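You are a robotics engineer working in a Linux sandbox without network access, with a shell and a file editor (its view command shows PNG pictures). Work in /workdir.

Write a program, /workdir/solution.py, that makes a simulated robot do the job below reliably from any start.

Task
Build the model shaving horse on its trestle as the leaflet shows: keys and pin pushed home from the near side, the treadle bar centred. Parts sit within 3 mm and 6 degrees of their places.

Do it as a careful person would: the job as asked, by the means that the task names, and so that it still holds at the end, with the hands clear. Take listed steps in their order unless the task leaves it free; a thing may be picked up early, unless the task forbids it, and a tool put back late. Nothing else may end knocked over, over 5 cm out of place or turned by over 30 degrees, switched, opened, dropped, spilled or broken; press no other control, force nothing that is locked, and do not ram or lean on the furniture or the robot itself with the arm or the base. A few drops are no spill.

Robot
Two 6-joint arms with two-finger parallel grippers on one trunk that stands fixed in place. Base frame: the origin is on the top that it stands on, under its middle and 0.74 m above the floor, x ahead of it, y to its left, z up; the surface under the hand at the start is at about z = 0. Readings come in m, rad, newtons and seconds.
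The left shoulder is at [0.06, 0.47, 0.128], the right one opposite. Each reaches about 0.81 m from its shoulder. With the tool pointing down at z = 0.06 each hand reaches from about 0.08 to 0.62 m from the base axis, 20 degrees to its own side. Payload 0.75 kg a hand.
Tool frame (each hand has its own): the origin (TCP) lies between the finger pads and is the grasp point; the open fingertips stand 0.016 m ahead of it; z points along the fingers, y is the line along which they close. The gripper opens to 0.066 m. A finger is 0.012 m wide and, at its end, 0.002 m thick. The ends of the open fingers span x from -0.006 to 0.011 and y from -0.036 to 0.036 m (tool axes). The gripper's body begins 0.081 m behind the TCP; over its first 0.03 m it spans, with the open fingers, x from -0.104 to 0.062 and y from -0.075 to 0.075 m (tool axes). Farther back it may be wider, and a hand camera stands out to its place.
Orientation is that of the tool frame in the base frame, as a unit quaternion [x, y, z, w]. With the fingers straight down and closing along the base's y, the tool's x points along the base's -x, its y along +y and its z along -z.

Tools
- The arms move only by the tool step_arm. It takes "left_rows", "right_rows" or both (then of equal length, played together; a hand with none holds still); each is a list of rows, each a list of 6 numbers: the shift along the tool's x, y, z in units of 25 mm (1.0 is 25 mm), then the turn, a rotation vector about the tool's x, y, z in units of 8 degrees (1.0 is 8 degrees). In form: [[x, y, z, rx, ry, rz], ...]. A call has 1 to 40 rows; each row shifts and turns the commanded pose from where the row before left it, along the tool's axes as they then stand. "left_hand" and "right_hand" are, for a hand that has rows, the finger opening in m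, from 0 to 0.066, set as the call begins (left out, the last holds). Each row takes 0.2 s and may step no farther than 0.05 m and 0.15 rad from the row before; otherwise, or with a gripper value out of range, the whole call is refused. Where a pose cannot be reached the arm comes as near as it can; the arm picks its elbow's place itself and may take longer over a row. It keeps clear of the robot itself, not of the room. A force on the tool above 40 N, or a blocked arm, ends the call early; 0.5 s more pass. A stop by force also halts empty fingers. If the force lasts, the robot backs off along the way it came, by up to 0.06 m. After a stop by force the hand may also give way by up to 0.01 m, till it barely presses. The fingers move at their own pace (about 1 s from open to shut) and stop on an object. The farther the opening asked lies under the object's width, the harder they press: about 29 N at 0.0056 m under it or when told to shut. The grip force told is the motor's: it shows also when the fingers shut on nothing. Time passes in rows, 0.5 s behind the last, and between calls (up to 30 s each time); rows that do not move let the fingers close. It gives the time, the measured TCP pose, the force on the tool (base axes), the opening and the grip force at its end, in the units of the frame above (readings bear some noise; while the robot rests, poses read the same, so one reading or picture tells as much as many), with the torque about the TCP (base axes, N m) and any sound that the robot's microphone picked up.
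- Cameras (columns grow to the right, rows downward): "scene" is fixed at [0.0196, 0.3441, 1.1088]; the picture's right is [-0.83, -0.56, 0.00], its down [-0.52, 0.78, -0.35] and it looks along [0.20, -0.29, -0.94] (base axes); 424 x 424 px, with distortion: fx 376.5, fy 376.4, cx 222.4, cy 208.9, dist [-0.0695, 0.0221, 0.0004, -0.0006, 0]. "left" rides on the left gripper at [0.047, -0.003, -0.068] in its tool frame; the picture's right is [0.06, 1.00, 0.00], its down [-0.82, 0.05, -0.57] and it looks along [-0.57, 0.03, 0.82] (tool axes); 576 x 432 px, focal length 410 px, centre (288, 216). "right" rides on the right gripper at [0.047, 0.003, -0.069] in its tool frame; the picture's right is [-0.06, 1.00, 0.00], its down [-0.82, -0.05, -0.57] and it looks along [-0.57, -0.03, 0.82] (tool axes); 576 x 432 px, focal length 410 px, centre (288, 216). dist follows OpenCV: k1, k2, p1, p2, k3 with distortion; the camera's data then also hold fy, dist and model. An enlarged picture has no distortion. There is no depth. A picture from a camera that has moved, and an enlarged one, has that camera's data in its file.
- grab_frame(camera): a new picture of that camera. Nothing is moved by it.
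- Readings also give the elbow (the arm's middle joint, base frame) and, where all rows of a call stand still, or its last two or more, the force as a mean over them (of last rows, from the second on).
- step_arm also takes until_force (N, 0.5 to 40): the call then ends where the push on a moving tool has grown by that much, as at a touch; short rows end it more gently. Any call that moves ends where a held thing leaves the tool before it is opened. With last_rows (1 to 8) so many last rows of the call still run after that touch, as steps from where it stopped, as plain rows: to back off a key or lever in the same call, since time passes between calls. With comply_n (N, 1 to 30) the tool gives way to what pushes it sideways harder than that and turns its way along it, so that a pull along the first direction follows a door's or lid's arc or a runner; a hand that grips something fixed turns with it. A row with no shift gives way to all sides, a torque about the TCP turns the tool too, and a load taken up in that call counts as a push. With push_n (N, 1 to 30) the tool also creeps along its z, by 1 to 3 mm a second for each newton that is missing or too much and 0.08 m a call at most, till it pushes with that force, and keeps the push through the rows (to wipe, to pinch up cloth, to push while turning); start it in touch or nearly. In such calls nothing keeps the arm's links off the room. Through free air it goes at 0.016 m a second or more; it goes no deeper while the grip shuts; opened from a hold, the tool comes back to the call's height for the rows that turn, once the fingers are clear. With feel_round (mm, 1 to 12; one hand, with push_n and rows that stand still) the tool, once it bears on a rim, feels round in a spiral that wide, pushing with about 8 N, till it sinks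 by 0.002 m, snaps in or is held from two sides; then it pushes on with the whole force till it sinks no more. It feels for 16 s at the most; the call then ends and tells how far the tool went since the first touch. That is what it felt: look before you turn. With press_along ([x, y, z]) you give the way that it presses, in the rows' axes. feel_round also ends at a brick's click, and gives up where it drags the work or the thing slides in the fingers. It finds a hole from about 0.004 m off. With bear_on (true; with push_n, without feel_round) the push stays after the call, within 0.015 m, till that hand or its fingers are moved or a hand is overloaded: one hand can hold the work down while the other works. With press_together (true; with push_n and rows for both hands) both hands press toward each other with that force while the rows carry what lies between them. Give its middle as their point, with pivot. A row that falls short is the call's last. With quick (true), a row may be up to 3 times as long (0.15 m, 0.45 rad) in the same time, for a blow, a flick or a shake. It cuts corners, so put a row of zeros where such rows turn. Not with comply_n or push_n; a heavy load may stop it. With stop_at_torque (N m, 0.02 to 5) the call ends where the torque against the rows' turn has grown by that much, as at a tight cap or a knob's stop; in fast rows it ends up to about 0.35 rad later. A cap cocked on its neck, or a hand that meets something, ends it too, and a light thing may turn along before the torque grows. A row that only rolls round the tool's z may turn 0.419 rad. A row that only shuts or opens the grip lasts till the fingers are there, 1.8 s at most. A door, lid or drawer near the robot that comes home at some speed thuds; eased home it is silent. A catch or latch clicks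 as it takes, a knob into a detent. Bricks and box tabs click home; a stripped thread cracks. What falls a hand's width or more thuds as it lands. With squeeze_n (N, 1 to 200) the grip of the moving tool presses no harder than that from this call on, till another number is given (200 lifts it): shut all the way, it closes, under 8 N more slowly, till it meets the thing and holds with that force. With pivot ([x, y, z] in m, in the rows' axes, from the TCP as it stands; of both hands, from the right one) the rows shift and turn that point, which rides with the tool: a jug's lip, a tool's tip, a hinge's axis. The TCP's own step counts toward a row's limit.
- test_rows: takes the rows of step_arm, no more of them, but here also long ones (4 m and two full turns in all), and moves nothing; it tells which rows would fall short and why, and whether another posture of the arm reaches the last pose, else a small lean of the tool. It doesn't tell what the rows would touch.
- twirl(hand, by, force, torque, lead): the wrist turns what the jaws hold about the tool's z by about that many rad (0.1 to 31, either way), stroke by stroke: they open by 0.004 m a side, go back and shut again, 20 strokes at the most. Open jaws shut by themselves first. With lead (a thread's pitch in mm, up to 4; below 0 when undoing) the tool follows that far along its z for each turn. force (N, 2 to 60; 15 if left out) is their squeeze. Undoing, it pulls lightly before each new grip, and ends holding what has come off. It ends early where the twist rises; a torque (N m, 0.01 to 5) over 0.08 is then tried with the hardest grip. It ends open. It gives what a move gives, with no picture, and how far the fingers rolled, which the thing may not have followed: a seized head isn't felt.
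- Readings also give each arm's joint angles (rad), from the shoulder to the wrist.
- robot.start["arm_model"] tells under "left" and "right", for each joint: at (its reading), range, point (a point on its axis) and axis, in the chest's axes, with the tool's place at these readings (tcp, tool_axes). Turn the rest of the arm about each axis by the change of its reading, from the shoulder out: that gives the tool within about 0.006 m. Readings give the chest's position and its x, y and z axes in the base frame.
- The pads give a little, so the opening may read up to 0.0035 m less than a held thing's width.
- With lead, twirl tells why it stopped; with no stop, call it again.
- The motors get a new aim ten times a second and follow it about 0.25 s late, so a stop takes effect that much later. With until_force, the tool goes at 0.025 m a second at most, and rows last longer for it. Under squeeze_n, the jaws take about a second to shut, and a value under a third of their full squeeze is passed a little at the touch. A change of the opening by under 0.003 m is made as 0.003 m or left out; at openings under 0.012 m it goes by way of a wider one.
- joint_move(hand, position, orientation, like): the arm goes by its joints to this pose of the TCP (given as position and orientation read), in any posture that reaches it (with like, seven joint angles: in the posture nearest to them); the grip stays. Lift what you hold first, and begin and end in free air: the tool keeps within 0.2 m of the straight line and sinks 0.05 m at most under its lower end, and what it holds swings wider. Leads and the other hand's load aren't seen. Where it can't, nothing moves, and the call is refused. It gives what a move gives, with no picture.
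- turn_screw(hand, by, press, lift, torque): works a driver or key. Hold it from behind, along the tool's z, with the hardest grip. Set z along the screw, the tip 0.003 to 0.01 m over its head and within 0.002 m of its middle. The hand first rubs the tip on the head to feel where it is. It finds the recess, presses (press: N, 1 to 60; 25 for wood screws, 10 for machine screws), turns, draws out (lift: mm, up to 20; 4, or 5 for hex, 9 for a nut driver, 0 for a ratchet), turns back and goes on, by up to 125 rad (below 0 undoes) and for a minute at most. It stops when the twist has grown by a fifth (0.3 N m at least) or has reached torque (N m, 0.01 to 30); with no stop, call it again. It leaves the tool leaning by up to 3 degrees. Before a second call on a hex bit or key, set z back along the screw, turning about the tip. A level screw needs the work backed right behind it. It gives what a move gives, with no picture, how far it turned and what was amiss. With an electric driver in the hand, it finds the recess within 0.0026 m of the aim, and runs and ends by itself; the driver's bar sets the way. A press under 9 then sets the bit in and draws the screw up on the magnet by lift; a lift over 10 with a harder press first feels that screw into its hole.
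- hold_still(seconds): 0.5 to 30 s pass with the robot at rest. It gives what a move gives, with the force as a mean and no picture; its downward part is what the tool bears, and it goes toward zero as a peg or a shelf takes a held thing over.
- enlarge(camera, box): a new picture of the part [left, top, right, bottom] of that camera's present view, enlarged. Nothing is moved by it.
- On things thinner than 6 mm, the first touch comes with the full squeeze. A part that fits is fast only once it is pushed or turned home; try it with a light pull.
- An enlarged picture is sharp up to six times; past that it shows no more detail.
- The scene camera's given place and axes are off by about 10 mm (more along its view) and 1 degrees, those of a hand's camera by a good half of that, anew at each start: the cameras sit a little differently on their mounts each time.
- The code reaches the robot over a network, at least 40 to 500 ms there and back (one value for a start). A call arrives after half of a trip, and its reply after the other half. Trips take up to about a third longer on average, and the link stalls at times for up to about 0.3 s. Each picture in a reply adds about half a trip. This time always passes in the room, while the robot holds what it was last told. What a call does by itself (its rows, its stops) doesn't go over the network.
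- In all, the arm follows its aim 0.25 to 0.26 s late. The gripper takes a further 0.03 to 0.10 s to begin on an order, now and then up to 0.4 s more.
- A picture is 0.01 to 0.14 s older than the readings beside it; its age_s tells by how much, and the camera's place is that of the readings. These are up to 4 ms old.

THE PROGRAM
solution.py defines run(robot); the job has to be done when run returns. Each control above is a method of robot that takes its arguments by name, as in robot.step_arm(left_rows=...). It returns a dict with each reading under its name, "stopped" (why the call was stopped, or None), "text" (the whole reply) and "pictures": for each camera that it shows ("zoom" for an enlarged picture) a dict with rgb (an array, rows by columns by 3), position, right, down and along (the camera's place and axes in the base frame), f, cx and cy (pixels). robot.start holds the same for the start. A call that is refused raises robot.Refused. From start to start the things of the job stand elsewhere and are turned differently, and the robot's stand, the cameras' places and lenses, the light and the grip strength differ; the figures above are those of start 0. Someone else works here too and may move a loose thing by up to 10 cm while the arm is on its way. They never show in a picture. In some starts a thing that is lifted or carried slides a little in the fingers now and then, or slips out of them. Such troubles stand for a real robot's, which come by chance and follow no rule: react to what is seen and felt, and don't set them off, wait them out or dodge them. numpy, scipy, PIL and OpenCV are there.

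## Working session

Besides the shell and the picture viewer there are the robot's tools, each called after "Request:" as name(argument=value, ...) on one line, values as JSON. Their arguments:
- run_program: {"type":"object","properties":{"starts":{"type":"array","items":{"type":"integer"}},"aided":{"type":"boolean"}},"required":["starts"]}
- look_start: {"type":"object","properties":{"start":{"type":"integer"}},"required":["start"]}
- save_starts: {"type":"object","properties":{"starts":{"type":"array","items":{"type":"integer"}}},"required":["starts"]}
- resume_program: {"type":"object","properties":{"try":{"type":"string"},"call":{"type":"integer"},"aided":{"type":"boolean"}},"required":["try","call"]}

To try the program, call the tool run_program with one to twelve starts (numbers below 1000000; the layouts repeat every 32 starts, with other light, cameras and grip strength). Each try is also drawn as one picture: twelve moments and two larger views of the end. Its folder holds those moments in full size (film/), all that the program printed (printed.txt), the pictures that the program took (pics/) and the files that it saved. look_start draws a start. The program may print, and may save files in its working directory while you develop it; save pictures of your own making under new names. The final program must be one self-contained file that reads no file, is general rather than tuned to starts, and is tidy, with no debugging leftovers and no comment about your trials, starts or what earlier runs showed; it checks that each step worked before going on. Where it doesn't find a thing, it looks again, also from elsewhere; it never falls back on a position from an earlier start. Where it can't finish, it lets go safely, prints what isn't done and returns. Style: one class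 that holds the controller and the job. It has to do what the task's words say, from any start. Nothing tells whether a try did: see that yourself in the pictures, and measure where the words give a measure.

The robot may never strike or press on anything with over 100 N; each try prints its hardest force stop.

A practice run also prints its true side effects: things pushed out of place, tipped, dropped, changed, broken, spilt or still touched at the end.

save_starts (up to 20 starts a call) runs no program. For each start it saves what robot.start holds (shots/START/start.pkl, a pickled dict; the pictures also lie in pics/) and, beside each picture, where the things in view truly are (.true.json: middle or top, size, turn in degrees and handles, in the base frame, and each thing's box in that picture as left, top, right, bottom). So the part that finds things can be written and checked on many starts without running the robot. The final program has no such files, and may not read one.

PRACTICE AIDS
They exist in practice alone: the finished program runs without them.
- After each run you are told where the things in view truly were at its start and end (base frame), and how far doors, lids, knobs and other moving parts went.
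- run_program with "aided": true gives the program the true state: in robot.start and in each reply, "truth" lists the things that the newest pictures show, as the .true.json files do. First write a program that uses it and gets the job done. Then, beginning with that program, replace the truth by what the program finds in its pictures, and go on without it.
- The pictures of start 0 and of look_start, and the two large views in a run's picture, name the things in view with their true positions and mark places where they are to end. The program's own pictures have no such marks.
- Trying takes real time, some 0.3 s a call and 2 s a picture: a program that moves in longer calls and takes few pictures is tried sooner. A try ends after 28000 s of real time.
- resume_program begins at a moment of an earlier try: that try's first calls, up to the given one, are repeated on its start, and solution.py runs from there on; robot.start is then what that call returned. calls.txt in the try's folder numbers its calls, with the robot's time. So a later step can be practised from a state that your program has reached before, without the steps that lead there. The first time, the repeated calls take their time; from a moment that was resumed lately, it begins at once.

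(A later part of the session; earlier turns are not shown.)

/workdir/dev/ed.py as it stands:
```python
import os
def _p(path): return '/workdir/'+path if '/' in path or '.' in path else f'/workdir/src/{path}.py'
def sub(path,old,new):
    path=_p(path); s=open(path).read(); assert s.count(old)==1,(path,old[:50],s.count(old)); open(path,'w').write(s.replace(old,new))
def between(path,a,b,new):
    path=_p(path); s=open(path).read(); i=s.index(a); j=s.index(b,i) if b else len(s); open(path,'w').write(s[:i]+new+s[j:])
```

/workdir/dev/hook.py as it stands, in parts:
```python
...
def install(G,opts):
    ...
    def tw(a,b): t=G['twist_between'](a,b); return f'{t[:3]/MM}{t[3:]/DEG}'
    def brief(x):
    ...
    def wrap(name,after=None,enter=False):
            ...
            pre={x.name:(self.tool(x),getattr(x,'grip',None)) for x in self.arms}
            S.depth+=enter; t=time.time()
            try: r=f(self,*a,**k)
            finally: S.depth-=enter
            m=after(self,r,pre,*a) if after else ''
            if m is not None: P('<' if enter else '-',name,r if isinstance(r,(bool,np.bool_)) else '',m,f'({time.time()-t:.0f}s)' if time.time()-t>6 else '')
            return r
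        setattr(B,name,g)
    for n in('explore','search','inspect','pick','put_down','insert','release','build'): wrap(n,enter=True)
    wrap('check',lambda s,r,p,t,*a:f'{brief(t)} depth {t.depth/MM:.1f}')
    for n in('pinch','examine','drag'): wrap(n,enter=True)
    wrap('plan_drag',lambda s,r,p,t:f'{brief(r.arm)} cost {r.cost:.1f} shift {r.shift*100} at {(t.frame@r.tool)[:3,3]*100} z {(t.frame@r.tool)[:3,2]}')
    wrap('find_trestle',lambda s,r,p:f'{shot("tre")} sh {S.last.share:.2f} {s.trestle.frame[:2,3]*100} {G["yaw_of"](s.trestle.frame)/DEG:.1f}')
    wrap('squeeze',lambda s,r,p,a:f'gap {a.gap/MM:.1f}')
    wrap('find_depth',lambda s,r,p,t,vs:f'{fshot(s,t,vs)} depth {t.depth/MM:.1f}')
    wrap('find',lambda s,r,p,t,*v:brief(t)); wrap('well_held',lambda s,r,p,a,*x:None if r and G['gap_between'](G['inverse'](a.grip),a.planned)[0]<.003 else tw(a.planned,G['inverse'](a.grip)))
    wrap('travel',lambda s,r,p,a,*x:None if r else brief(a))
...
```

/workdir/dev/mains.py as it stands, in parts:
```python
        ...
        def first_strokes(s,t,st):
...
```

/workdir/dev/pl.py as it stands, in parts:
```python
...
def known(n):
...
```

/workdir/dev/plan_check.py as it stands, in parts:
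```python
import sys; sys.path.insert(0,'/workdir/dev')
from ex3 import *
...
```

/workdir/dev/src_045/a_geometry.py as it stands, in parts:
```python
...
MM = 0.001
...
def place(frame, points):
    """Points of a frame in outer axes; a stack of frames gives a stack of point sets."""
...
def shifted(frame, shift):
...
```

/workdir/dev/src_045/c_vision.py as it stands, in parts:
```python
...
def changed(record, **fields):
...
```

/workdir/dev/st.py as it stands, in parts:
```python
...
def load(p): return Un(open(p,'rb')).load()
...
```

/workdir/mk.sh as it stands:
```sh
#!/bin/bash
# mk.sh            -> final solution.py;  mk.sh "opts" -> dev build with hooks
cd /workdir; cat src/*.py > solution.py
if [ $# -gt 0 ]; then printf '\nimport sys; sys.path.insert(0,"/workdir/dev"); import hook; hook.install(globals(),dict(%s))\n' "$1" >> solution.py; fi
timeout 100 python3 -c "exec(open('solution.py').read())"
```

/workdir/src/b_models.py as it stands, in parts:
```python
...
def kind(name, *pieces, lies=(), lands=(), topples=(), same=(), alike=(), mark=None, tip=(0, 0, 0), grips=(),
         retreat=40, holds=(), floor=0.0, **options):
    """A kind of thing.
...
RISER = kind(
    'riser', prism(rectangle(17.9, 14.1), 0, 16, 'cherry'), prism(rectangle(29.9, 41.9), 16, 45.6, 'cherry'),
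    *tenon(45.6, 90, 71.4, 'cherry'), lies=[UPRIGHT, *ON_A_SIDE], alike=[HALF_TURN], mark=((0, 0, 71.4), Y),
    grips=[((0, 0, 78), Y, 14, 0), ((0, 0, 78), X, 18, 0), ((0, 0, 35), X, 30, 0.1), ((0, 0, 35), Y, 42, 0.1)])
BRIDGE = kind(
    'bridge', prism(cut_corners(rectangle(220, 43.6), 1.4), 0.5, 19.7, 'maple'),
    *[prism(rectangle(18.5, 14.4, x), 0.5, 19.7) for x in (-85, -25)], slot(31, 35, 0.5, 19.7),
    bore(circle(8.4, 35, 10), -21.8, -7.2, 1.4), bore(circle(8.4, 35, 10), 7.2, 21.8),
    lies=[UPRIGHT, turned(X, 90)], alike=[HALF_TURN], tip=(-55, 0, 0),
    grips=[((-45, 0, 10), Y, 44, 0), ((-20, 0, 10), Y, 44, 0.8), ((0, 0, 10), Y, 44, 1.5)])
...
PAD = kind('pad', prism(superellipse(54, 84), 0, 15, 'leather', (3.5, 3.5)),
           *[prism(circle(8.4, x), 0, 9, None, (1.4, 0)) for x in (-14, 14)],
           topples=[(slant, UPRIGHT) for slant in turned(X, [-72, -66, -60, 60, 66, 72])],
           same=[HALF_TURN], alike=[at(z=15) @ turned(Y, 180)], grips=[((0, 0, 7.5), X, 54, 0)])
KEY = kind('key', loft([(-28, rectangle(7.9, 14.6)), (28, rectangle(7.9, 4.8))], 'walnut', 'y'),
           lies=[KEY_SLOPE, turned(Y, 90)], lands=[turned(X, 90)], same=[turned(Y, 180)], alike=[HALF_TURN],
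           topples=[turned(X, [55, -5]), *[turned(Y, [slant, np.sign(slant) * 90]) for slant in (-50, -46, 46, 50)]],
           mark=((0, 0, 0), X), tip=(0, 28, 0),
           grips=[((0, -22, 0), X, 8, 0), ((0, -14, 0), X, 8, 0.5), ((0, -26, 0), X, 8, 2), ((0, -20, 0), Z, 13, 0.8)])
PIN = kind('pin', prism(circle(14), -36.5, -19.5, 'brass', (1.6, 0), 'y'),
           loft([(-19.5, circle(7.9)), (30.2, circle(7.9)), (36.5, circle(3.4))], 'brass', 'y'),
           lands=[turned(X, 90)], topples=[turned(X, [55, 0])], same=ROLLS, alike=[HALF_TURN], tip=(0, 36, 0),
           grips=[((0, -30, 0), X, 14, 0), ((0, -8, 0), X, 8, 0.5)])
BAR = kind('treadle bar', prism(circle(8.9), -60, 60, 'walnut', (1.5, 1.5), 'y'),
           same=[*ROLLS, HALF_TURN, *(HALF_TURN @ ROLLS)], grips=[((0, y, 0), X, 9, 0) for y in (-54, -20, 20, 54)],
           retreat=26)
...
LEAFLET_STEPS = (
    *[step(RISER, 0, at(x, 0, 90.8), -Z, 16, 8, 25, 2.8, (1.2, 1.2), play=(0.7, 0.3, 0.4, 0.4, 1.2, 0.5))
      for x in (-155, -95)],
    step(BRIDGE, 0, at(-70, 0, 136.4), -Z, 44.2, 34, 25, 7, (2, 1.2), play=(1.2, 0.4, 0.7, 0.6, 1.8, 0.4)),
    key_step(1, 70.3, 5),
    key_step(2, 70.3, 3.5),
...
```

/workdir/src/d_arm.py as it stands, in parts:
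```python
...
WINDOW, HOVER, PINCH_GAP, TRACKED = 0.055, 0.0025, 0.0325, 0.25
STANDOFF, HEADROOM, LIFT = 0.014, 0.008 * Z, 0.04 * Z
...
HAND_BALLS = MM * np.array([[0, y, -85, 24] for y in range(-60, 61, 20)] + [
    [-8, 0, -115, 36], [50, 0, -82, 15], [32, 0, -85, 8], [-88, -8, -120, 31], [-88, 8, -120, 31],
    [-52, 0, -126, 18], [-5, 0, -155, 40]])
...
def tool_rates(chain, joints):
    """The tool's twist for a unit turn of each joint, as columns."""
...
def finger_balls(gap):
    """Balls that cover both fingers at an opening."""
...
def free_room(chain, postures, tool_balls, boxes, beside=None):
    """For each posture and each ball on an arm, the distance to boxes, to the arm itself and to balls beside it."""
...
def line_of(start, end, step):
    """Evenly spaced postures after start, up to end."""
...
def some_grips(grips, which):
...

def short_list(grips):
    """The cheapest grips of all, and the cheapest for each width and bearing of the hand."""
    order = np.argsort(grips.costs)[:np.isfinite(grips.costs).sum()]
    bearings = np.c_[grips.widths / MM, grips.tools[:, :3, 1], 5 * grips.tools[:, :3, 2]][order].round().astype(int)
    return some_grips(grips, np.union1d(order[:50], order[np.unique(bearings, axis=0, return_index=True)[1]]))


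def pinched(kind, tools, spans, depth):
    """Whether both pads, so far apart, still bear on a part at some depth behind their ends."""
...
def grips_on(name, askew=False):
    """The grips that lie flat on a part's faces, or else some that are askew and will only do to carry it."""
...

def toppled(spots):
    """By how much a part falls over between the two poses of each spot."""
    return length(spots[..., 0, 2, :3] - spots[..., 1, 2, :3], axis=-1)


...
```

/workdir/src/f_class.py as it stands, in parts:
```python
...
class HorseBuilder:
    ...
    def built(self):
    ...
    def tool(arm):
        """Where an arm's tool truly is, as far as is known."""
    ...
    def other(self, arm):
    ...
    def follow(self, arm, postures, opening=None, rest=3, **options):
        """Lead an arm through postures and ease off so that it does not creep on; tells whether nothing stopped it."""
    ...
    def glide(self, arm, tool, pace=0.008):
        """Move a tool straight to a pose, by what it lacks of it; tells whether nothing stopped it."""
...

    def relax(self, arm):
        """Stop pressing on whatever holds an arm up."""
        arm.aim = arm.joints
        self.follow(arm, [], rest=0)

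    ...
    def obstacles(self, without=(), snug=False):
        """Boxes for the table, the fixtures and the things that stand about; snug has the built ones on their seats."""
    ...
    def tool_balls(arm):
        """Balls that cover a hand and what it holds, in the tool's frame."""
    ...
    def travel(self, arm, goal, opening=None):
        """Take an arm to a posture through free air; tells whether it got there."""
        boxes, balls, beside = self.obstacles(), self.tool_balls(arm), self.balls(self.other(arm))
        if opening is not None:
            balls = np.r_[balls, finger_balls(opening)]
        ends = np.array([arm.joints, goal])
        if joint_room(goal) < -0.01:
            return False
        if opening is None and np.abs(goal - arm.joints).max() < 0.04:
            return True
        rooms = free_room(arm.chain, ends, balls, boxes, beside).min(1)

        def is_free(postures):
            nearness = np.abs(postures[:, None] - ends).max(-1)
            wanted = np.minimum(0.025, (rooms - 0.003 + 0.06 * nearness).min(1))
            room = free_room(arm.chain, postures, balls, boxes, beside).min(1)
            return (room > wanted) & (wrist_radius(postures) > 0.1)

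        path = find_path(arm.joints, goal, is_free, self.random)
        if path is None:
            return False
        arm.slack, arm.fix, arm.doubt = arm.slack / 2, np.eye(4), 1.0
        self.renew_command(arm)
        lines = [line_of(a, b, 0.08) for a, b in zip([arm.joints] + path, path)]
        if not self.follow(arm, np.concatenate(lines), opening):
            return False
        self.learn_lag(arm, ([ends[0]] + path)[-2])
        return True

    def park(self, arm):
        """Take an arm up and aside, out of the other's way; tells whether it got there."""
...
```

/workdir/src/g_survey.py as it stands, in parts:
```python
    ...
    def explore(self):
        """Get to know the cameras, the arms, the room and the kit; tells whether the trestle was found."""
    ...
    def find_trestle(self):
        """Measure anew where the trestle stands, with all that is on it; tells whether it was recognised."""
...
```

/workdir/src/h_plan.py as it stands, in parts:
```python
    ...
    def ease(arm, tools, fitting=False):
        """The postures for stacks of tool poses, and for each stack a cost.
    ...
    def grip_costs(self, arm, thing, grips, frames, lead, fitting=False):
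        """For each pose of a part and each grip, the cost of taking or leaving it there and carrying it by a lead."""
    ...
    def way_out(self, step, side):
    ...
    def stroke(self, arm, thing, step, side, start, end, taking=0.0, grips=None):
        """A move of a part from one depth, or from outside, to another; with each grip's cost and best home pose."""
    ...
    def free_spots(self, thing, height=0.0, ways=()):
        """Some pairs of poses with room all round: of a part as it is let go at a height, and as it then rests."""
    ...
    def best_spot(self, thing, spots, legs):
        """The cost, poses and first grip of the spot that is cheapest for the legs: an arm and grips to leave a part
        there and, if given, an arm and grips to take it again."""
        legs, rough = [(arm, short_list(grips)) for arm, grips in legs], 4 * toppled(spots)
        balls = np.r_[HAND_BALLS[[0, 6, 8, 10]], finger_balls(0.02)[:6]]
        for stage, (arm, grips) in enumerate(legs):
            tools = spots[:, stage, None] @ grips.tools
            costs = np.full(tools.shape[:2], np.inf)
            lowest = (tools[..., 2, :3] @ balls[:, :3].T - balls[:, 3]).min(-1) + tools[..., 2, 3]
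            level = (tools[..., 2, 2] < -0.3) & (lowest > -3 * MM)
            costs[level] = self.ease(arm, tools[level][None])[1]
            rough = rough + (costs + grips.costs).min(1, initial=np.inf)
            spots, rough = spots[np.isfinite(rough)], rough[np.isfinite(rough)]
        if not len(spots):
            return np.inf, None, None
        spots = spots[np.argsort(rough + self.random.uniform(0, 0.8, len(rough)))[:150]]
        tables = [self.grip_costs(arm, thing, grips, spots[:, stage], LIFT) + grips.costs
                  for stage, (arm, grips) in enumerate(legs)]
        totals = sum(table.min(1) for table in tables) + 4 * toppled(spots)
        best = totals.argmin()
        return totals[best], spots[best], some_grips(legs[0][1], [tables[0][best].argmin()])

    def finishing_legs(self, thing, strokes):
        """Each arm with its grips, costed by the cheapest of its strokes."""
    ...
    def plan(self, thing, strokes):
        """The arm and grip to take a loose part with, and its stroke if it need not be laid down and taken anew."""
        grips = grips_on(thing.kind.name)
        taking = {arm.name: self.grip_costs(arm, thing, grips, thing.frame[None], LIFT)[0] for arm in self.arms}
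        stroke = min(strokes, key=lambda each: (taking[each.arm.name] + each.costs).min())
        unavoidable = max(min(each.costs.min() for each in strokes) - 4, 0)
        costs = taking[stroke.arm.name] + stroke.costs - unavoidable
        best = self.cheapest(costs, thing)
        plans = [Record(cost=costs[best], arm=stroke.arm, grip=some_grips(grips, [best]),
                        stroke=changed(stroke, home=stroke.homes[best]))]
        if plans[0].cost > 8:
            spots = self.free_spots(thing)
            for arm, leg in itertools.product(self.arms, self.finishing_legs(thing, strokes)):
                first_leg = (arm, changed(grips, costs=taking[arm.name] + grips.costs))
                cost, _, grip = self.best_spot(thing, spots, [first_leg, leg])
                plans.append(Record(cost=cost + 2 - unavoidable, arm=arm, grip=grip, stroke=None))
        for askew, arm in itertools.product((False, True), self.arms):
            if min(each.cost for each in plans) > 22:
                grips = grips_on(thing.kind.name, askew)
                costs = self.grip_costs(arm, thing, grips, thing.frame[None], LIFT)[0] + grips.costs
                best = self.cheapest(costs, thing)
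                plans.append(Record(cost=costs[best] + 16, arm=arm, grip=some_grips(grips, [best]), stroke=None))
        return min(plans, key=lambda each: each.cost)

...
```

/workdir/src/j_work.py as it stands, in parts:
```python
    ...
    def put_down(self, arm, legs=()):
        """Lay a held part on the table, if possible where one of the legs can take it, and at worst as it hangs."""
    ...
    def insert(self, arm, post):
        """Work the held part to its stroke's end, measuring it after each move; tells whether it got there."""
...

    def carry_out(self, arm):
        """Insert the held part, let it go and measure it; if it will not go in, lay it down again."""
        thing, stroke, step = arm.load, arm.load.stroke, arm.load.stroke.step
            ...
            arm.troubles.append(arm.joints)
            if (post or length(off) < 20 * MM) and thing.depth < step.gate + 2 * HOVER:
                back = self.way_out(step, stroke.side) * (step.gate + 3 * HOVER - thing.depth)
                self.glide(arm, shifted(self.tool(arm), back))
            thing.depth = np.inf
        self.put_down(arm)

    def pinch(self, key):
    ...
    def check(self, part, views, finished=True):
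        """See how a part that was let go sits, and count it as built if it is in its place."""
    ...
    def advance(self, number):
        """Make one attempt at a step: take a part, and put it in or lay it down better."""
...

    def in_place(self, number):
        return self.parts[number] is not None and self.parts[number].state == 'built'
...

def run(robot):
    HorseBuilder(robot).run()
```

```bash
cd /workdir && W=150 ./lg 047_start255 1020 1175 'plan|find |< pick|< inspect|STOP|release|check|progress' | head -40; cat > /tmp/q7.py <<'E'
import sys; sys.path.insert(0,'/workdir/dev')
from pl import *
np.set_printoptions(precision=2,suppress=True)
e=known(1); g=grips_on('key'); a=e.arms[1]
leg=(a,changed(g,costs=np.where(g.widths>0.01,g.costs,np.inf)))
for key in [t for t in e.things if t.kind is KEY]:
  spots=e.free_spots(key); t=e.grip_costs(a,key,g,key.frame[None],LIFT)[0]
  c,s,gr=e.best_spot(key,spots,[(a,changed(g,costs=t+g.costs)),leg])
  print(key.frame[:3,3],t.min(),np.isfinite(t).sum(),len(spots),(np.abs(spots[:,1,2,0])>.9).sum(),c, None if gr is None else gr.tools[0][:3,3])
  sp=spots[(np.abs(spots[:,1,2,0])>.9)&(toppled(spots)>0)][:300]
  T=e.grip_costs(a,key,g,sp[:,0],LIFT); print(len(sp),np.isfinite(T).any(1).sum()); i=np.isfinite(T).any(0)
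  print(np.unique((g.tools[i][:,:3,3]*1000).round(),axis=0).tolist(), np.isfinite(t[i]).sum())
  T=e.grip_costs(a,key,leg[1],sp[:,1],LIFT)+leg[1].costs; print(np.isfinite(T).any(1).sum())
E
OMP_NUM_THREADS=1 timeout 300 python3 /tmp/q7.py | cut -c1-400
```

```text
1020 depth 0.1 off [-0. -0.2 -0.] ang [0.1 0.3 -0.1] ERR [-1.7 -0.7 0.2] 
1020 check head:built@[41.6 1.8 16.7] depth 0.1 
1021 === checkpoint 1021 key
1026 < inspect (8s)
1026 plan key:loose@[33.1 -39.7 0.5] R cost 13.6 at [0. -23.7 12.9] z [-0. -0. -1.] w 8 relay 
1041 < pick (11s)
1047 > release R lost
1051 < release 
1052 === checkpoint 1052 key
1058 find key:loose@[29.2 -35.9 0.4] 
1061 < inspect 
1061 plan key:loose@[29.2 -35.9 0.4] R cost 6.4 at [-11.3 -26.5 0.] z [-0.4 -0.2 -0.9] w 13 side 1 end 15 
1078 < pick (14s)
1089 depth 50.6 off [-0.1 0. 3.] ang [0.4 0.2 -1.9] ERR [-1.5 -1.3 0.1] 
1101 depth 37.9 off [0.7 0. 2.3] ang [2.4 -0.3 0.2] ERR [-1.6 -1.1 0.2] 
1109 depth 38.2 off [-0.3 0. 0.1] ang [0.5 -0.2 0.2] ERR [-1.6 -1.2 0.] 
1112 depth 30.1 off [-0. 0. 0.3] ang [0.9 0. 0.1] ERR [-1. -1. -0.6] 
1115 depth 20.8 off [-0. 0. 0.7] ang [0.4 0.1 -0.7] ERR [-1.5 -0.9 0.2] 
1118 depth 16.9 off [-0.3 -0. -0.9] ang [0.1 0.7 -0.1] ERR [-1.5 -0.6 0.2] 
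1118 depth 16.9 off [-0.3 -0. -0.9] ang [0.1 0.7 -0.1] ERR [-1.5 -0.6 0.2] 
1118 > release R started
1122 < release 
1124 depth 16.7 off [0.2 0. -0.9] ang [0.6 0.4 -0.9] ERR [-0.6 -0.8 -0.1] 
1124 check key:started@[42.8 0.1 19.4] depth 16.7 
1125 === checkpoint 1125 key
1145 depth 2.3 off [1.3 -0. -0.5] ang [-0.2 0.7 -3.4] ERR [-1.5 -1.2 -0.8] 
1145 check key:started@[41.4 0.4 19.3] depth 2.3 
1156 === checkpoint 1156 key
1172 depth 0.8 off [1.2 -0. -0.1] ang [-0.1 -0.9 -2.6] ERR [-1.7 -1. -0.1] 
1172 check key:built@[41.3 0.5 19.4] depth 0.8 
1173 === checkpoint 1173 seat
[ 0.23 -0.29  0.01] 0.44902419072273536 126 4861 3200 inf [ 0.   -0.02  0.01]
300 164
[[-13.0, -23.0, 0.0], [-13.0, -22.0, 0.0], [-13.0, -20.0, 0.0], [-13.0, -18.0, 0.0], [-13.0, -17.0, 0.0], [-12.0, -25.0, 0.0], [-12.0, -15.0, 0.0], [-11.0, -26.0, 0.0], [-11.0, -13.0, 0.0], [0.0, -32.0, -11.0], [0.0, -32.0, 11.0], [0.0, -31.0, -12.0], [0.0, -31.0, 12.0], [0.0, -30.0, -10.0], [0.0, -30.0, 10.0], [0.0, -29.0, -13.0], [0.0, -29.0, -10.0], [0.0, -29.0, 10.0], [0.0, -29.0, 13.0], [0.0,
154
[ 0.44 -0.47  0.01] 0.4095236848375539 145 4835 3137 inf [ 0.   -0.03  0.01]
300 153
[[-13.0, -23.0, 0.0], [-13.0, -22.0, 0.0], [-13.0, -20.0, 0.0], [-13.0, -18.0, 0.0], [-13.0, -17.0, 0.0], [-12.0, -25.0, 0.0], [-12.0, -15.0, 0.0], [-11.0, -26.0, 0.0], [-11.0, -13.0, 0.0], [0.0, -32.0, -11.0], [0.0, -32.0, 11.0], [0.0, -31.0, -12.0], [0.0, -31.0, 12.0], [0.0, -30.0, -10.0], [0.0, -30.0, 10.0], [0.0, -29.0, -13.0], [0.0, -29.0, -10.0], [0.0, -29.0, 10.0], [0.0, -29.0, 13.0], [0.0,
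154Traceback (most recent call last):
  File "/tmp/q7.py", line 7, in <module>
    spots=e.free_spots(key); t=e.grip_costs(a,key,g,key.frame[None],LIFT)[0]
                                                    ~~~~~~~~~^^^^^^
TypeError: 'NoneType' object is not subscriptable
```

```bash
cd /workdir && sed -i 's/level = (tools\[..., 2, 2\] < -0.3) \& (lowest > -3 \* MM)/level = (tools[..., 2, 2] < -0.3) \& (lowest > -1 * MM)/' src/h_plan.py && cat > /tmp/q7.py <<'E'
import sys; sys.path.insert(0,'/workdir/dev')
from pl import *
np.set_printoptions(precision=2,suppress=True)
for n in (1,2,7,12):
 e=known(n); g=grips_on('key'); a=e.arms[1]
 leg=(a,changed(g,costs=np.where(g.widths>0.01,g.costs,np.inf)))
 gc=e.grip_costs; 
 def spy(*x,**k):
    r=gc(*x,**k)
    if len(r)>1: print('   exact',r.shape,np.isfinite(r).any(1).sum(),end='')
    return r
 e.grip_costs=spy
 for key in [t for t in e.things if t.kind is KEY and t.frame is not None]:
  spots=e.free_spots(key); t=e.grip_costs(a,key,g,key.frame[None],LIFT)[0]
  c,s,gr=e.best_spot(key,spots,[(a,changed(g,costs=t+g.costs)),leg])
  print(key.frame[:3,3],c, None if gr is None else (gr.tools[0][:3,3]*1000,s[0,2,:3]))
E
OMP_NUM_THREADS=1 timeout 300 python3 /tmp/q7.py | cut -c1-400
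```

```text
[ 0.23 -0.29  0.01] inf None
[ 0.44 -0.47  0.01] inf None
[ 0.44 -0.42  0.01] inf None
[ 0.27 -0.42  0.01] inf None
[ 0.25 -0.3   0.02] inf None
[ 0.37 -0.42  0.01] inf None
[ 0.21 -0.44  0.01] inf None
[ 0.27 -0.32  0.01] inf None
[ 0.36 -0.34  0.02] inf None
[ 0.14 -0.36  0.01] inf None
```

```bash
cd /workdir && cat > /tmp/t5.py <<'E'
import sys; sys.path.insert(0,'/workdir/dev')
from ed import *
between('d_arm','def short_list(','def toppled(','''def over_table(tools):
    """Whether hands at some poses come from above and stay clear of the table."""
    balls = np.r_[HAND_BALLS[[0, 6, 8, 10]], finger_balls(0.02)[:6]]
    lowest = (tools[..., 2, :3] @ balls[:, :3].T - balls[:, 3]).min(-1) + tools[..., 2, 3]
    return (tools[..., 2, 2] < -0.3) & (lowest > -1 * MM)


def short_list(grips, frames):
    """Of the grips that suit a part in some poses on the table, the cheapest of all and of each width and bearing."""
    costs = np.where(over_table(frames[:, None] @ grips.tools).any(0), grips.costs, np.inf)
    order = np.argsort(costs)[:np.isfinite(costs).sum()]
    bearings = np.c_[grips.widths / MM, grips.tools[:, :3, 1], 5 * grips.tools[:, :3, 2]][order].round().astype(int)
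    return some_grips(grips, np.union1d(order[:50], order[np.unique(bearings, axis=0, return_index=True)[1]]))


''') if open('/workdir/src/d_arm.py').read().index('def short_list(')<open('/workdir/src/d_arm.py').read().index('def toppled(') and False else None
E
grep -n "^def " src/d_arm.py
```

```text
33:def read_tool(reply, hand):
37:def link_frames(chain, joints):
47:def tool_at(chain, joints):
51:def tool_rates(chain, joints):
56:def joints_for(chain, tool):
74:def joint_room(joints):
79:def wrist_radius(joints):
85:def hand_axes(heading, pitch=0.0, roll=0.0):
90:def finger_balls(gap):
98:def arm_balls(chain, joints, tool_balls):
106:def box(low, high, frame=np.eye(4), skin=0.0, drum=False):
112:def box_distances(boxes, points, horizon=0.1):
128:def ball_distances(points, centres, radii):
134:def free_room(chain, postures, tool_balls, boxes, beside=None):
145:def line_of(start, end, step):
151:def find_path(start, goal, is_free, random, rounds=400):
187:def grip_set(tools, widths, costs):
192:def some_grips(grips, which):
196:def short_list(grips):
203:def pinched(kind, tools, spans, depth):
210:def grips_on(name, askew=False):
235:def toppled(spots):
240:def opening_for(width):
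```

```bash
cd /workdir && cat > /tmp/t5.py <<'E'
import sys; sys.path.insert(0,'/workdir/dev')
from ed import *
between('d_arm','def short_list(','def pinched(','''def over_table(tools):
    """Whether hands at some poses come from above and stay clear of the table."""
    balls = np.r_[HAND_BALLS[[0, 6, 8, 10]], finger_balls(0.02)[:6]]
    lowest = (tools[..., 2, :3] @ balls[:, :3].T - balls[:, 3]).min(-1) + tools[..., 2, 3]
    return (tools[..., 2, 2] < -0.3) & (lowest > -1 * MM)


def short_list(grips, frames):
    """Of the grips that suit a part in some poses on the table, the cheapest of all and of each width and bearing."""
    costs = np.where(over_table(frames[:, None] @ grips.tools).any(0), grips.costs, np.inf)
    order = np.argsort(costs)[:np.isfinite(costs).sum()]
    bearings = np.c_[grips.widths / MM, grips.tools[:, :3, 1], 5 * grips.tools[:, :3, 2]][order].round().astype(int)
    return some_grips(grips, np.union1d(order[:50], order[np.unique(bearings, axis=0, return_index=True)[1]]))


''')
between('h_plan','        """The cost, poses and first grip of the spot','            rough = rough + (costs','''        """The cost, poses and first grip of the spot that is cheapest for the legs.

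        A leg is an arm and its grips: the first leaves a part at the spot, and the second, if any, takes it again.
        """
        legs = [(arm, short_list(grips, spots[:400, stage])) for stage, (arm, grips) in enumerate(legs)]
        rough = 4 * toppled(spots)
        for stage, (arm, grips) in enumerate(legs):
            tools = spots[:, stage, None] @ grips.tools
            costs, clear = np.full(tools.shape[:2], np.inf), over_table(tools)
            costs[clear] = self.ease(arm, tools[clear][None])[1]
''')
sub('h_plan','if plans[0].cost > 8:','if plans[0].cost > 8 - 2.5 * thing.failures:')
sub('f_class','''    def relax(self, arm):''','''    def clear_off(self, arm, point):
        """Bring a tool from a tight place to a freer point by the least turn of the joints, even at full stretch."""
        boxes, beside = self.obstacles(), self.balls(self.other(arm))
        for _ in range(3):
            lack = point - self.tool(arm)[:3, 3]
            turns = np.outer([0, 1], np.linalg.pinv(tool_rates(arm.chain, arm.joints)[:3]) @ lack)
            now, then = free_room(arm.chain, arm.joints + turns, self.tool_balls(arm), boxes, beside).min(1)
            if length(lack) < 6 * MM or then < min(now, 5 * MM) or not self.follow(arm, line_of(*arm.aim + turns, 0.02)):
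                break

    def relax(self, arm):''')
sub('f_class','''        if not self.follow(arm, np.concatenate(lines), opening):
            return False''','''        if not self.follow(arm, np.concatenate(lines), opening):
            self.clear_off(arm, self.tool(arm)[:3, 3] + LIFT)
            return False''')
sub('j_work','''            if (post or length(off) < 20 * MM) and thing.depth < step.gate + 2 * HOVER:
                back = self.way_out(step, stroke.side) * (step.gate + 3 * HOVER - thing.depth)
                self.glide(arm, shifted(self.tool(arm), back))
            thing.depth = np.inf
        self.put_down(arm)
''','''            if (post or length(off) < 20 * MM) and thing.depth < step.gate + STANDOFF:
                self.back_out(arm)
            thing.depth = np.inf
        self.put_down(arm, self.finishing_legs(thing, self.first_strokes(thing, step)))
''')
sub('j_work','''    def carry_out(self, arm):''','''    def back_out(self, arm):
        """Draw the held part out of its hole and well clear of it."""
        step, depth = arm.load.stroke.step, arm.load.depth
        out = self.way_out(step, arm.load.stroke.side)
        at_gate = shifted(self.tool(arm), out * (step.gate - depth))
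        if depth < step.gate + HOVER:
            self.glide(arm, shifted(at_gate, out * 3 * HOVER))
        self.clear_off(arm, at_gate[:3, 3] + out * (STANDOFF + HOVER) + HEADROOM)

    def carry_out(self, arm):''')
between('j_work','    def in_place(self, number):','\n\ndef run(robot):','''    def missing(self):
        """The numbers of the steps whose parts are not in place."""
        return [number for number, part in enumerate(self.parts) if not (part and part.state == 'built')]

    def review(self, *kinds):
        """Measure again the built parts of some kinds, which later work may have shaken loose."""
        for part in self.built:
            if any(part.kind is kind for kind in kinds):
                part.state = 'started'
                self.check(part, None)

    def build(self):
        """Work at the first step that is not done, till the whole stands a review or the attempts are used up."""
        attempts, reviews = np.zeros(len(self.parts)), 0
        while self.missing() and attempts.max() < 20 and not any(arm.load for arm in self.arms):
            number, troubles = self.missing()[0], sum(thing.failures for thing in self.things)
            attempts[number] += 1
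            self.advance(number)
            if sum(thing.failures for thing in self.things) > troubles:
                self.find_trestle()
                if any(thing.kind is BRIDGE and thing.state in ('loose', 'lost') for thing in self.things):
                    self.review(RISER)
            if not self.missing() and reviews < 4:
                self.review(KEY, PIN, BAR, PAD)
                reviews += 1

    def run(self):
        """Build the model, clear the hands and report."""
        try:
            if self.explore():
                self.build()
        except (self.robot.Refused, ValueError) as error:
            print(f'The work was cut short: {error}')
        for arm in self.arms:
            if arm.load:
                self.put_down(arm)
            self.park(arm)
        missing = [LEAFLET_STEPS[number - 1].kind.name for number in self.missing()]
        print('Not in place: ' + ', '.join(missing) + '.' if missing else 'The shaving horse is built.')
''')
E
python3 /tmp/t5.py; awk 'length>120{print FILENAME": "FNR}' src/*.py; grep -n "in_place" src/*.py; OMP_NUM_THREADS=1 timeout 300 python3 /tmp/q7.py | cut -c1-400; sed -n '/^def line_of/,/^def find_path/p' src/d_arm.py
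```

```text
src/f_class.py: 159
src/i_measure.py:58:            if self.in_place(number):
   exact (150, 51) 91   exact (150, 36) 146[ 0.23 -0.29  0.01] 8.044928750379878 (array([  0., -22.,  13.]), array([-0.72,  0.  ,  0.69]))
   exact (150, 53) 94   exact (150, 36) 146[ 0.44 -0.47  0.01] 8.061259525062047 (array([  0.  , -23.7 ,  12.89]), array([0.72, 0.  , 0.69]))
   exact (150, 50) 93   exact (150, 36) 144[ 0.44 -0.42  0.01] 8.054293451973166 (array([  0., -22.,  13.]), array([0.72, 0.  , 0.69]))
   exact (150, 53) 88   exact (150, 36) 146[ 0.27 -0.42  0.01] 8.095637273490272 (array([  0.  , -23.7 ,  12.89]), array([-0.72,  0.  ,  0.69]))
   exact (150, 51) 82   exact (150, 36) 142[ 0.25 -0.3   0.02] 8.266775176536617 (array([  0.  , -23.7 ,  12.89]), array([-0.72,  0.  ,  0.69]))
   exact (150, 52) 92   exact (150, 36) 140[ 0.37 -0.42  0.01] 8.019336372646684 (array([  0.  , -23.7 ,  12.89]), array([-0.72,  0.  ,  0.69]))
   exact (150, 51) 33   exact (150, 36) 144[ 0.21 -0.44  0.01] 8.28501155401414 (array([  0.  , -25.36,  12.56]), array([0.72, 0.  , 0.69]))
   exact (150, 51) 89   exact (150, 36) 144[ 0.27 -0.32  0.01] 8.036277418800005 (array([  0.  , -23.7 ,  12.89]), array([-0.72,  0.  ,  0.69]))
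   exact (150, 52) 87   exact (150, 36) 144[ 0.36 -0.34  0.02] 8.248632935252662 (array([  0.  , -23.7 ,  12.89]), array([0.72, 0.  , 0.69]))
[ 0.14 -0.36  0.01] inf None
def line_of(start, end, step):
    """Evenly spaced postures after start, up to end."""
    count = int(np.abs(end - start).max() / step) + 1
    return start + (end - start) * (np.arange(1, count + 1) / count)[:, None]


def find_path(start, goal, is_free, random, rounds=400):
```

```bash
cd /workdir && sed -n 1,100p src/i_measure.py
```

```text
    # ------------------------------------------------------------ measuring hands and parts against the model

    @staticmethod
    def unsure(view, scale=1.0):
        """A view whose camera may be off by as much as its arm may."""
        doubt = view.doubt * scale
        return changed(view, freedoms=[freedom(view.tool[:3, 3], 3 * MM * doubt, 1 * DEG * doubt)])

    @staticmethod
    def adopt(view):
        """Fix an arm by how far its camera was found to be off."""
        view.arm.fix, view.arm.doubt = moved(view.fix, *view.freedoms), TRACKED

    def grip_freedom(self, arm, slide, tilt):
        """How a held part may be off: slid and turned between the pads, and tilted against them."""
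        tool = self.tool(arm)
        return freedom(tool[:3, 3], MM * np.array([2 * slide, 0.6 * tilt, 2 * slide]),
                       DEG * np.array([tilt, 2.5 * slide, tilt]), tool[:3, :3])

    def locate(self, thing, view, frame):
        """Fit a resting part near a pose to a view; the result also holds that view and tells if the part is there."""
        model, view = thing.kind.model, self.unsure(view)
        tilt = min(np.abs(frame[2, :3] - rest[2, :3]).max() for rest in thing.kind.rests)
        level = tilt < 0.06 or len(thing.kind.same) > 2
        rest = resting_freedom(model, frame, 3 * MM, 3 * DEG, 0.5 * MM, (0.5 if level else 3) * DEG)
        result = best_fit([view], [body(model, frame, rest)], self.solids([thing]))
        fitted = changed(view, frame=moved(view.frame, *view.freedoms))
        colour = agreement([(fitted, self.signs([fitted], thing)[0])], model, result.frames[0])
        return changed(result, view=view, there=result.share > 0.4 and colour > 0.25 - 6 * max(result.share - 0.6, 0))

    def fit_grip(self, arm, view):
        """How a part lies in a hand by that hand's own view, and by which share it is matched better than it was."""
        others, best = self.solids([arm.load]), None
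        down = view.tool[:3, :3] @ (-view.tool[2, :3] * (X + Z))

        def held(slide, tilt, sunk=0):
            frame = shifted(view.tool @ arm.grip, sunk * MM * down)
            return [body(arm.load.kind.model, frame, self.grip_freedom(arm, slide, tilt))]

        for slide, count, sunk in ((1, 2, 0), (4, 6, 0), (3, 4, 15), (3, 4, 30)):
            result = best_fit([view], held(slide, 0.8, sunk), others, count=count)
            if best is None or (result.merit > 1.05 * best.merit
                                and (not sunk or result.share > best.share + sunk / 200)):
                best = result
            if best.share >= arm.grip_share:
                break
        arm.grip_share = min(0.9 * best.share, 0.7)
        return inverse(view.tool) @ best.frames[0], best.share - fit([view], held(0.05, 0.05), others, spread=0.9).share

    def assembly(self, scale, pushed):
        """Bodies for the trestle, which may have moved or been pushed across, and the built parts with their play."""
        frame = self.trestle.frame
        shift = [scale * MM, (4 if pushed else scale) * MM, 0]
        slide = freedom(place(frame, TRESTLE.model.middle), shift, Z * 0.3 * DEG * scale, frame[:3, :3])
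        bodies = {0: body(TRESTLE.model, frame, slide)}
        for number, step in enumerate(LEAFLET_STEPS, 1):
            if self.in_place(number):
                part, parent = self.parts[number], bodies[step.on]
                frame = parent.frame @ step.seat @ step.kind.same[part.stroke.home]
                last = parent.frame @ inverse(self.parts[step.on].frame) @ part.frame
                play = freedom((frame @ step.pivot)[:3, 3], step.play[:3], step.play[3:], parent.frame[:3, :3])
                twist = twist_between(frame @ step.pivot, last @ step.pivot)
                play.amounts = np.clip(np.linalg.pinv(play.basis) @ twist, -3, 3)
                bodies[number] = body(step.kind.model, frame, *parent.freedoms, play)
        return list(bodies.values())

    @staticmethod
    def fit_cameras(views, bodies, others):
        """Fit the cameras of views, one after the other, to what is built; gives the views that recognise it."""
        known = []
        for view in views:
            if best_fit([*known, view], bodies, others, freedoms_of([view, *bodies])).hits[-1].sum() > 25:
                known.append(view)
        return known

    def fit_load(self, arm, views, bodies):
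        """Fit the part that an arm holds, as it lay in the hand or as it may have slipped, along with all else.

        The result also tells the least share of the part that any view bears out.
        """
        thing, own, results = arm.load, views[0], []
        slipped, gain = self.fit_grip(arm, own)
        views = [changed(view, creep=view.blockers[HANDS.index(arm.name)][1] @ inverse(own.tool)) for view in views]
        free, others = freedoms_of([*views, *bodies]), self.solids([*self.built, thing])
        start = np.concatenate([each.amounts for each in free])
        for scale, count in ((0.6 if thing.depth > thing.stroke.step.gate - 10 * MM else 0.3, 4), (2, 8)):
            for grip in [arm.grip, slipped][:1 + (gain > 0.1)]:
                slip = self.grip_freedom(arm, scale, scale)
                load = body(thing.kind.model, own.tool @ grip, *own.freedoms, slip, held=True)
                set_amounts(free, start)
                best_fit(views, [*bodies, load], others, load.freedoms, count)
                result = fit(views, [*bodies, load], others, [*free, slip])
                results.append(changed(result, least=np.min((result.hits[:, -1] + 8) / (result.totals[:, -1] + 8)),
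                                       merit=result.merit * (1 - 0.02 * scale)))
            best = max(results, key=lambda result: result.merit)
            if best.least > 0.58:
                break
        set_amounts(free, best.amounts)
        return best
```

```bash
cd /workdir && python3 - <<'E'
import sys; sys.path.insert(0,'/workdir/dev')
from ed import *
sub('i_measure','if self.in_place(number):','if number not in self.missing():')
sub('f_class','''            if length(lack) < 6 * MM or then < min(now, 5 * MM) or not self.follow(arm, line_of(*arm.aim + turns, 0.02)):
                break
''','''            worthwhile = length(lack) > 6 * MM and then > min(now, 5 * MM)
            if not (worthwhile and self.follow(arm, line_of(*(arm.aim + turns), 0.02))):
                break
''')
sub('dev/hook.py',"for n in('explore','search','inspect','pick','put_down','insert','release','build'): wrap(n,enter=True)","for n in('explore','search','inspect','pick','put_down','insert','release','review','back_out'): wrap(n,enter=True)\n    wrap('clear_off',lambda s,r,p,a,t:f'{brief(a)} by {(t-p[a.name][0][:3,3])/MM} left {(t-s.tool(a)[:3,3])/MM} turned {tw(p[a.name][0],s.tool(a))}')")
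E
./mk.sh "tmax=1500,fails=9,upto=3,state='/workdir/runs/047_start410655/state381.pkl',n0=381"
```

```text
(no output)
```

Request:
resume_program(try="047_start410655", call=381, aided=true)

```text
start 410655: the program ran to its end; ended at 1177 s after 94 calls; force stops 0; side effects: none; picture: runs/048_start410655/film.png
truly, at the start (base frame, m): model trestle middle [0.421, 0.037, 0.064], turned 79.0 degrees; cherry riser middle [0.219, 0.333, 0.045], turned 49.0 degrees; cherry riser middle [0.573, 0.27, 0.045], turned 39.0 degrees; slotted bridge middle [0.328, 0.41, 0.01], turned -82.0 degrees; maple lever middle [0.439, 0.304, 0.105], turned -83.0 degrees; walnut horse head middle [0.397, -0.26, 0.011], turned -159.0 degrees; brass pivot pin middle [0.197, -0.106, 0.016], turned -88.0 degrees; walnut treadle bar middle [0.202, -0.148, 0.016], turned -88.0 degrees; tapered walnut key middle [0.203, -0.19, 0.017], turned -88.0 degrees; tapered walnut key middle [0.334, -0.397, 0.005], turned 126.0 degrees; tapered walnut key middle [0.452, -0.467, 0.005], turned 61.0 degrees; cherry seat board middle [0.438, -0.356, 0.007], turned -89.0 degrees; green leather seat pad middle [0.261, 0.039, 0.008], turned 8.0 degrees; pin rest middle [0.203, -0.19, 0.007], turned -88.0 degrees; slotted block middle [0.432, 0.364, 0.012], turned -83.0 degrees; leaflet middle [0.647, -0.175, 0.133], turned -90.0 degrees
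truly, at the end (base frame, m): model trestle middle [0.421, 0.037, 0.064], turned 79.0 degrees; cherry riser middle [0.402, -0.055, 0.136], turned 79.0 degrees; cherry riser middle [0.39, -0.114, 0.136], turned 79.0 degrees; slotted bridge middle [0.407, -0.031, 0.147], turned 79.0 degrees; maple lever middle [0.439, 0.306, 0.105], turned -84.0 degrees; walnut horse head middle [0.397, -0.26, 0.011], turned -159.0 degrees; brass pivot pin middle [0.197, -0.106, 0.016], turned -88.0 degrees; walnut treadle bar middle [0.202, -0.148, 0.016], turned -88.0 degrees; tapered walnut key middle [0.203, -0.19, 0.017], turned -88.0 degrees; tapered walnut key middle [0.452, -0.467, 0.005], turned 61.0 degrees; cherry seat board middle [0.438, -0.356, 0.007], turned -89.0 degrees; green leather seat pad middle [0.261, 0.039, 0.008], turned 8.0 degrees; leaflet middle [0.647, -0.175, 0.133], turned -90.0 degrees; pin rest middle [0.203, -0.19, 0.007], turned -88.0 degrees
truly, parts that move: tan card box inner wall turns from 90 (shut) to 0 (open) degrees: -0 at the start, -0 to -0 on the way, -0 at the end
```

```bash
cd /workdir && W=150 ./lg 048 380 500 'plan|find |< pick|STOP|release|check|clear_off|insert' | head -20; cat > dev/mains.py <<'E'
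import os,numpy as np
def main(e,P,S):
    G=S.G; B=G['HorseBuilder']; n=int(os.getcwd().split('start')[-1]); rng=np.random.default_rng(n)
    if 290<=n<300 or n==319:
        wh=B.well_held; done=set(); bad=[]
        def well_held(s,arm,anew=False):
            t=arm.load; st=t.stroke.step; key=id(st)
            if anew and bad: bad.clear(); return False
            if not anew and key not in done and st.borne+.001<t.depth<st.gate+.006 and rng.random()<0.5:
                done.add(key); P('FORCED ABORT',t.kind.name,t.depth*1000,st.gate*1000); bad.append(1); return False
            return wh(s,arm,anew)
        B.well_held=well_held
    e.run()
E
./mk.sh "tmax=3900,fails=30,main=__import__('mains').main"
```

```text
382 === checkpoint 382 bridge
387 plan bridge:loose@[32.7 46.4 -0.] L cost 5.4 at [-45. 0. 20.5] z [0. 0. -1.] w 44 relay (8s)
402 < pick (12s)
408 > release L loose
412 < release 
413 === checkpoint 413 bridge
416 plan bridge:loose@[28.3 22.5 -0.] R cost 2.3 at [-51.4 0. 18.3] z [0.1 0.6 -0.8] w 44 side 1 end 0 
435 < pick (15s)
441 > insert R
468 < insert (34s)
468 > release R started
472 < release 
474 check bridge:built@[40.6 -3. 13.6] depth 2.6 
475 === checkpoint 475 key
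```

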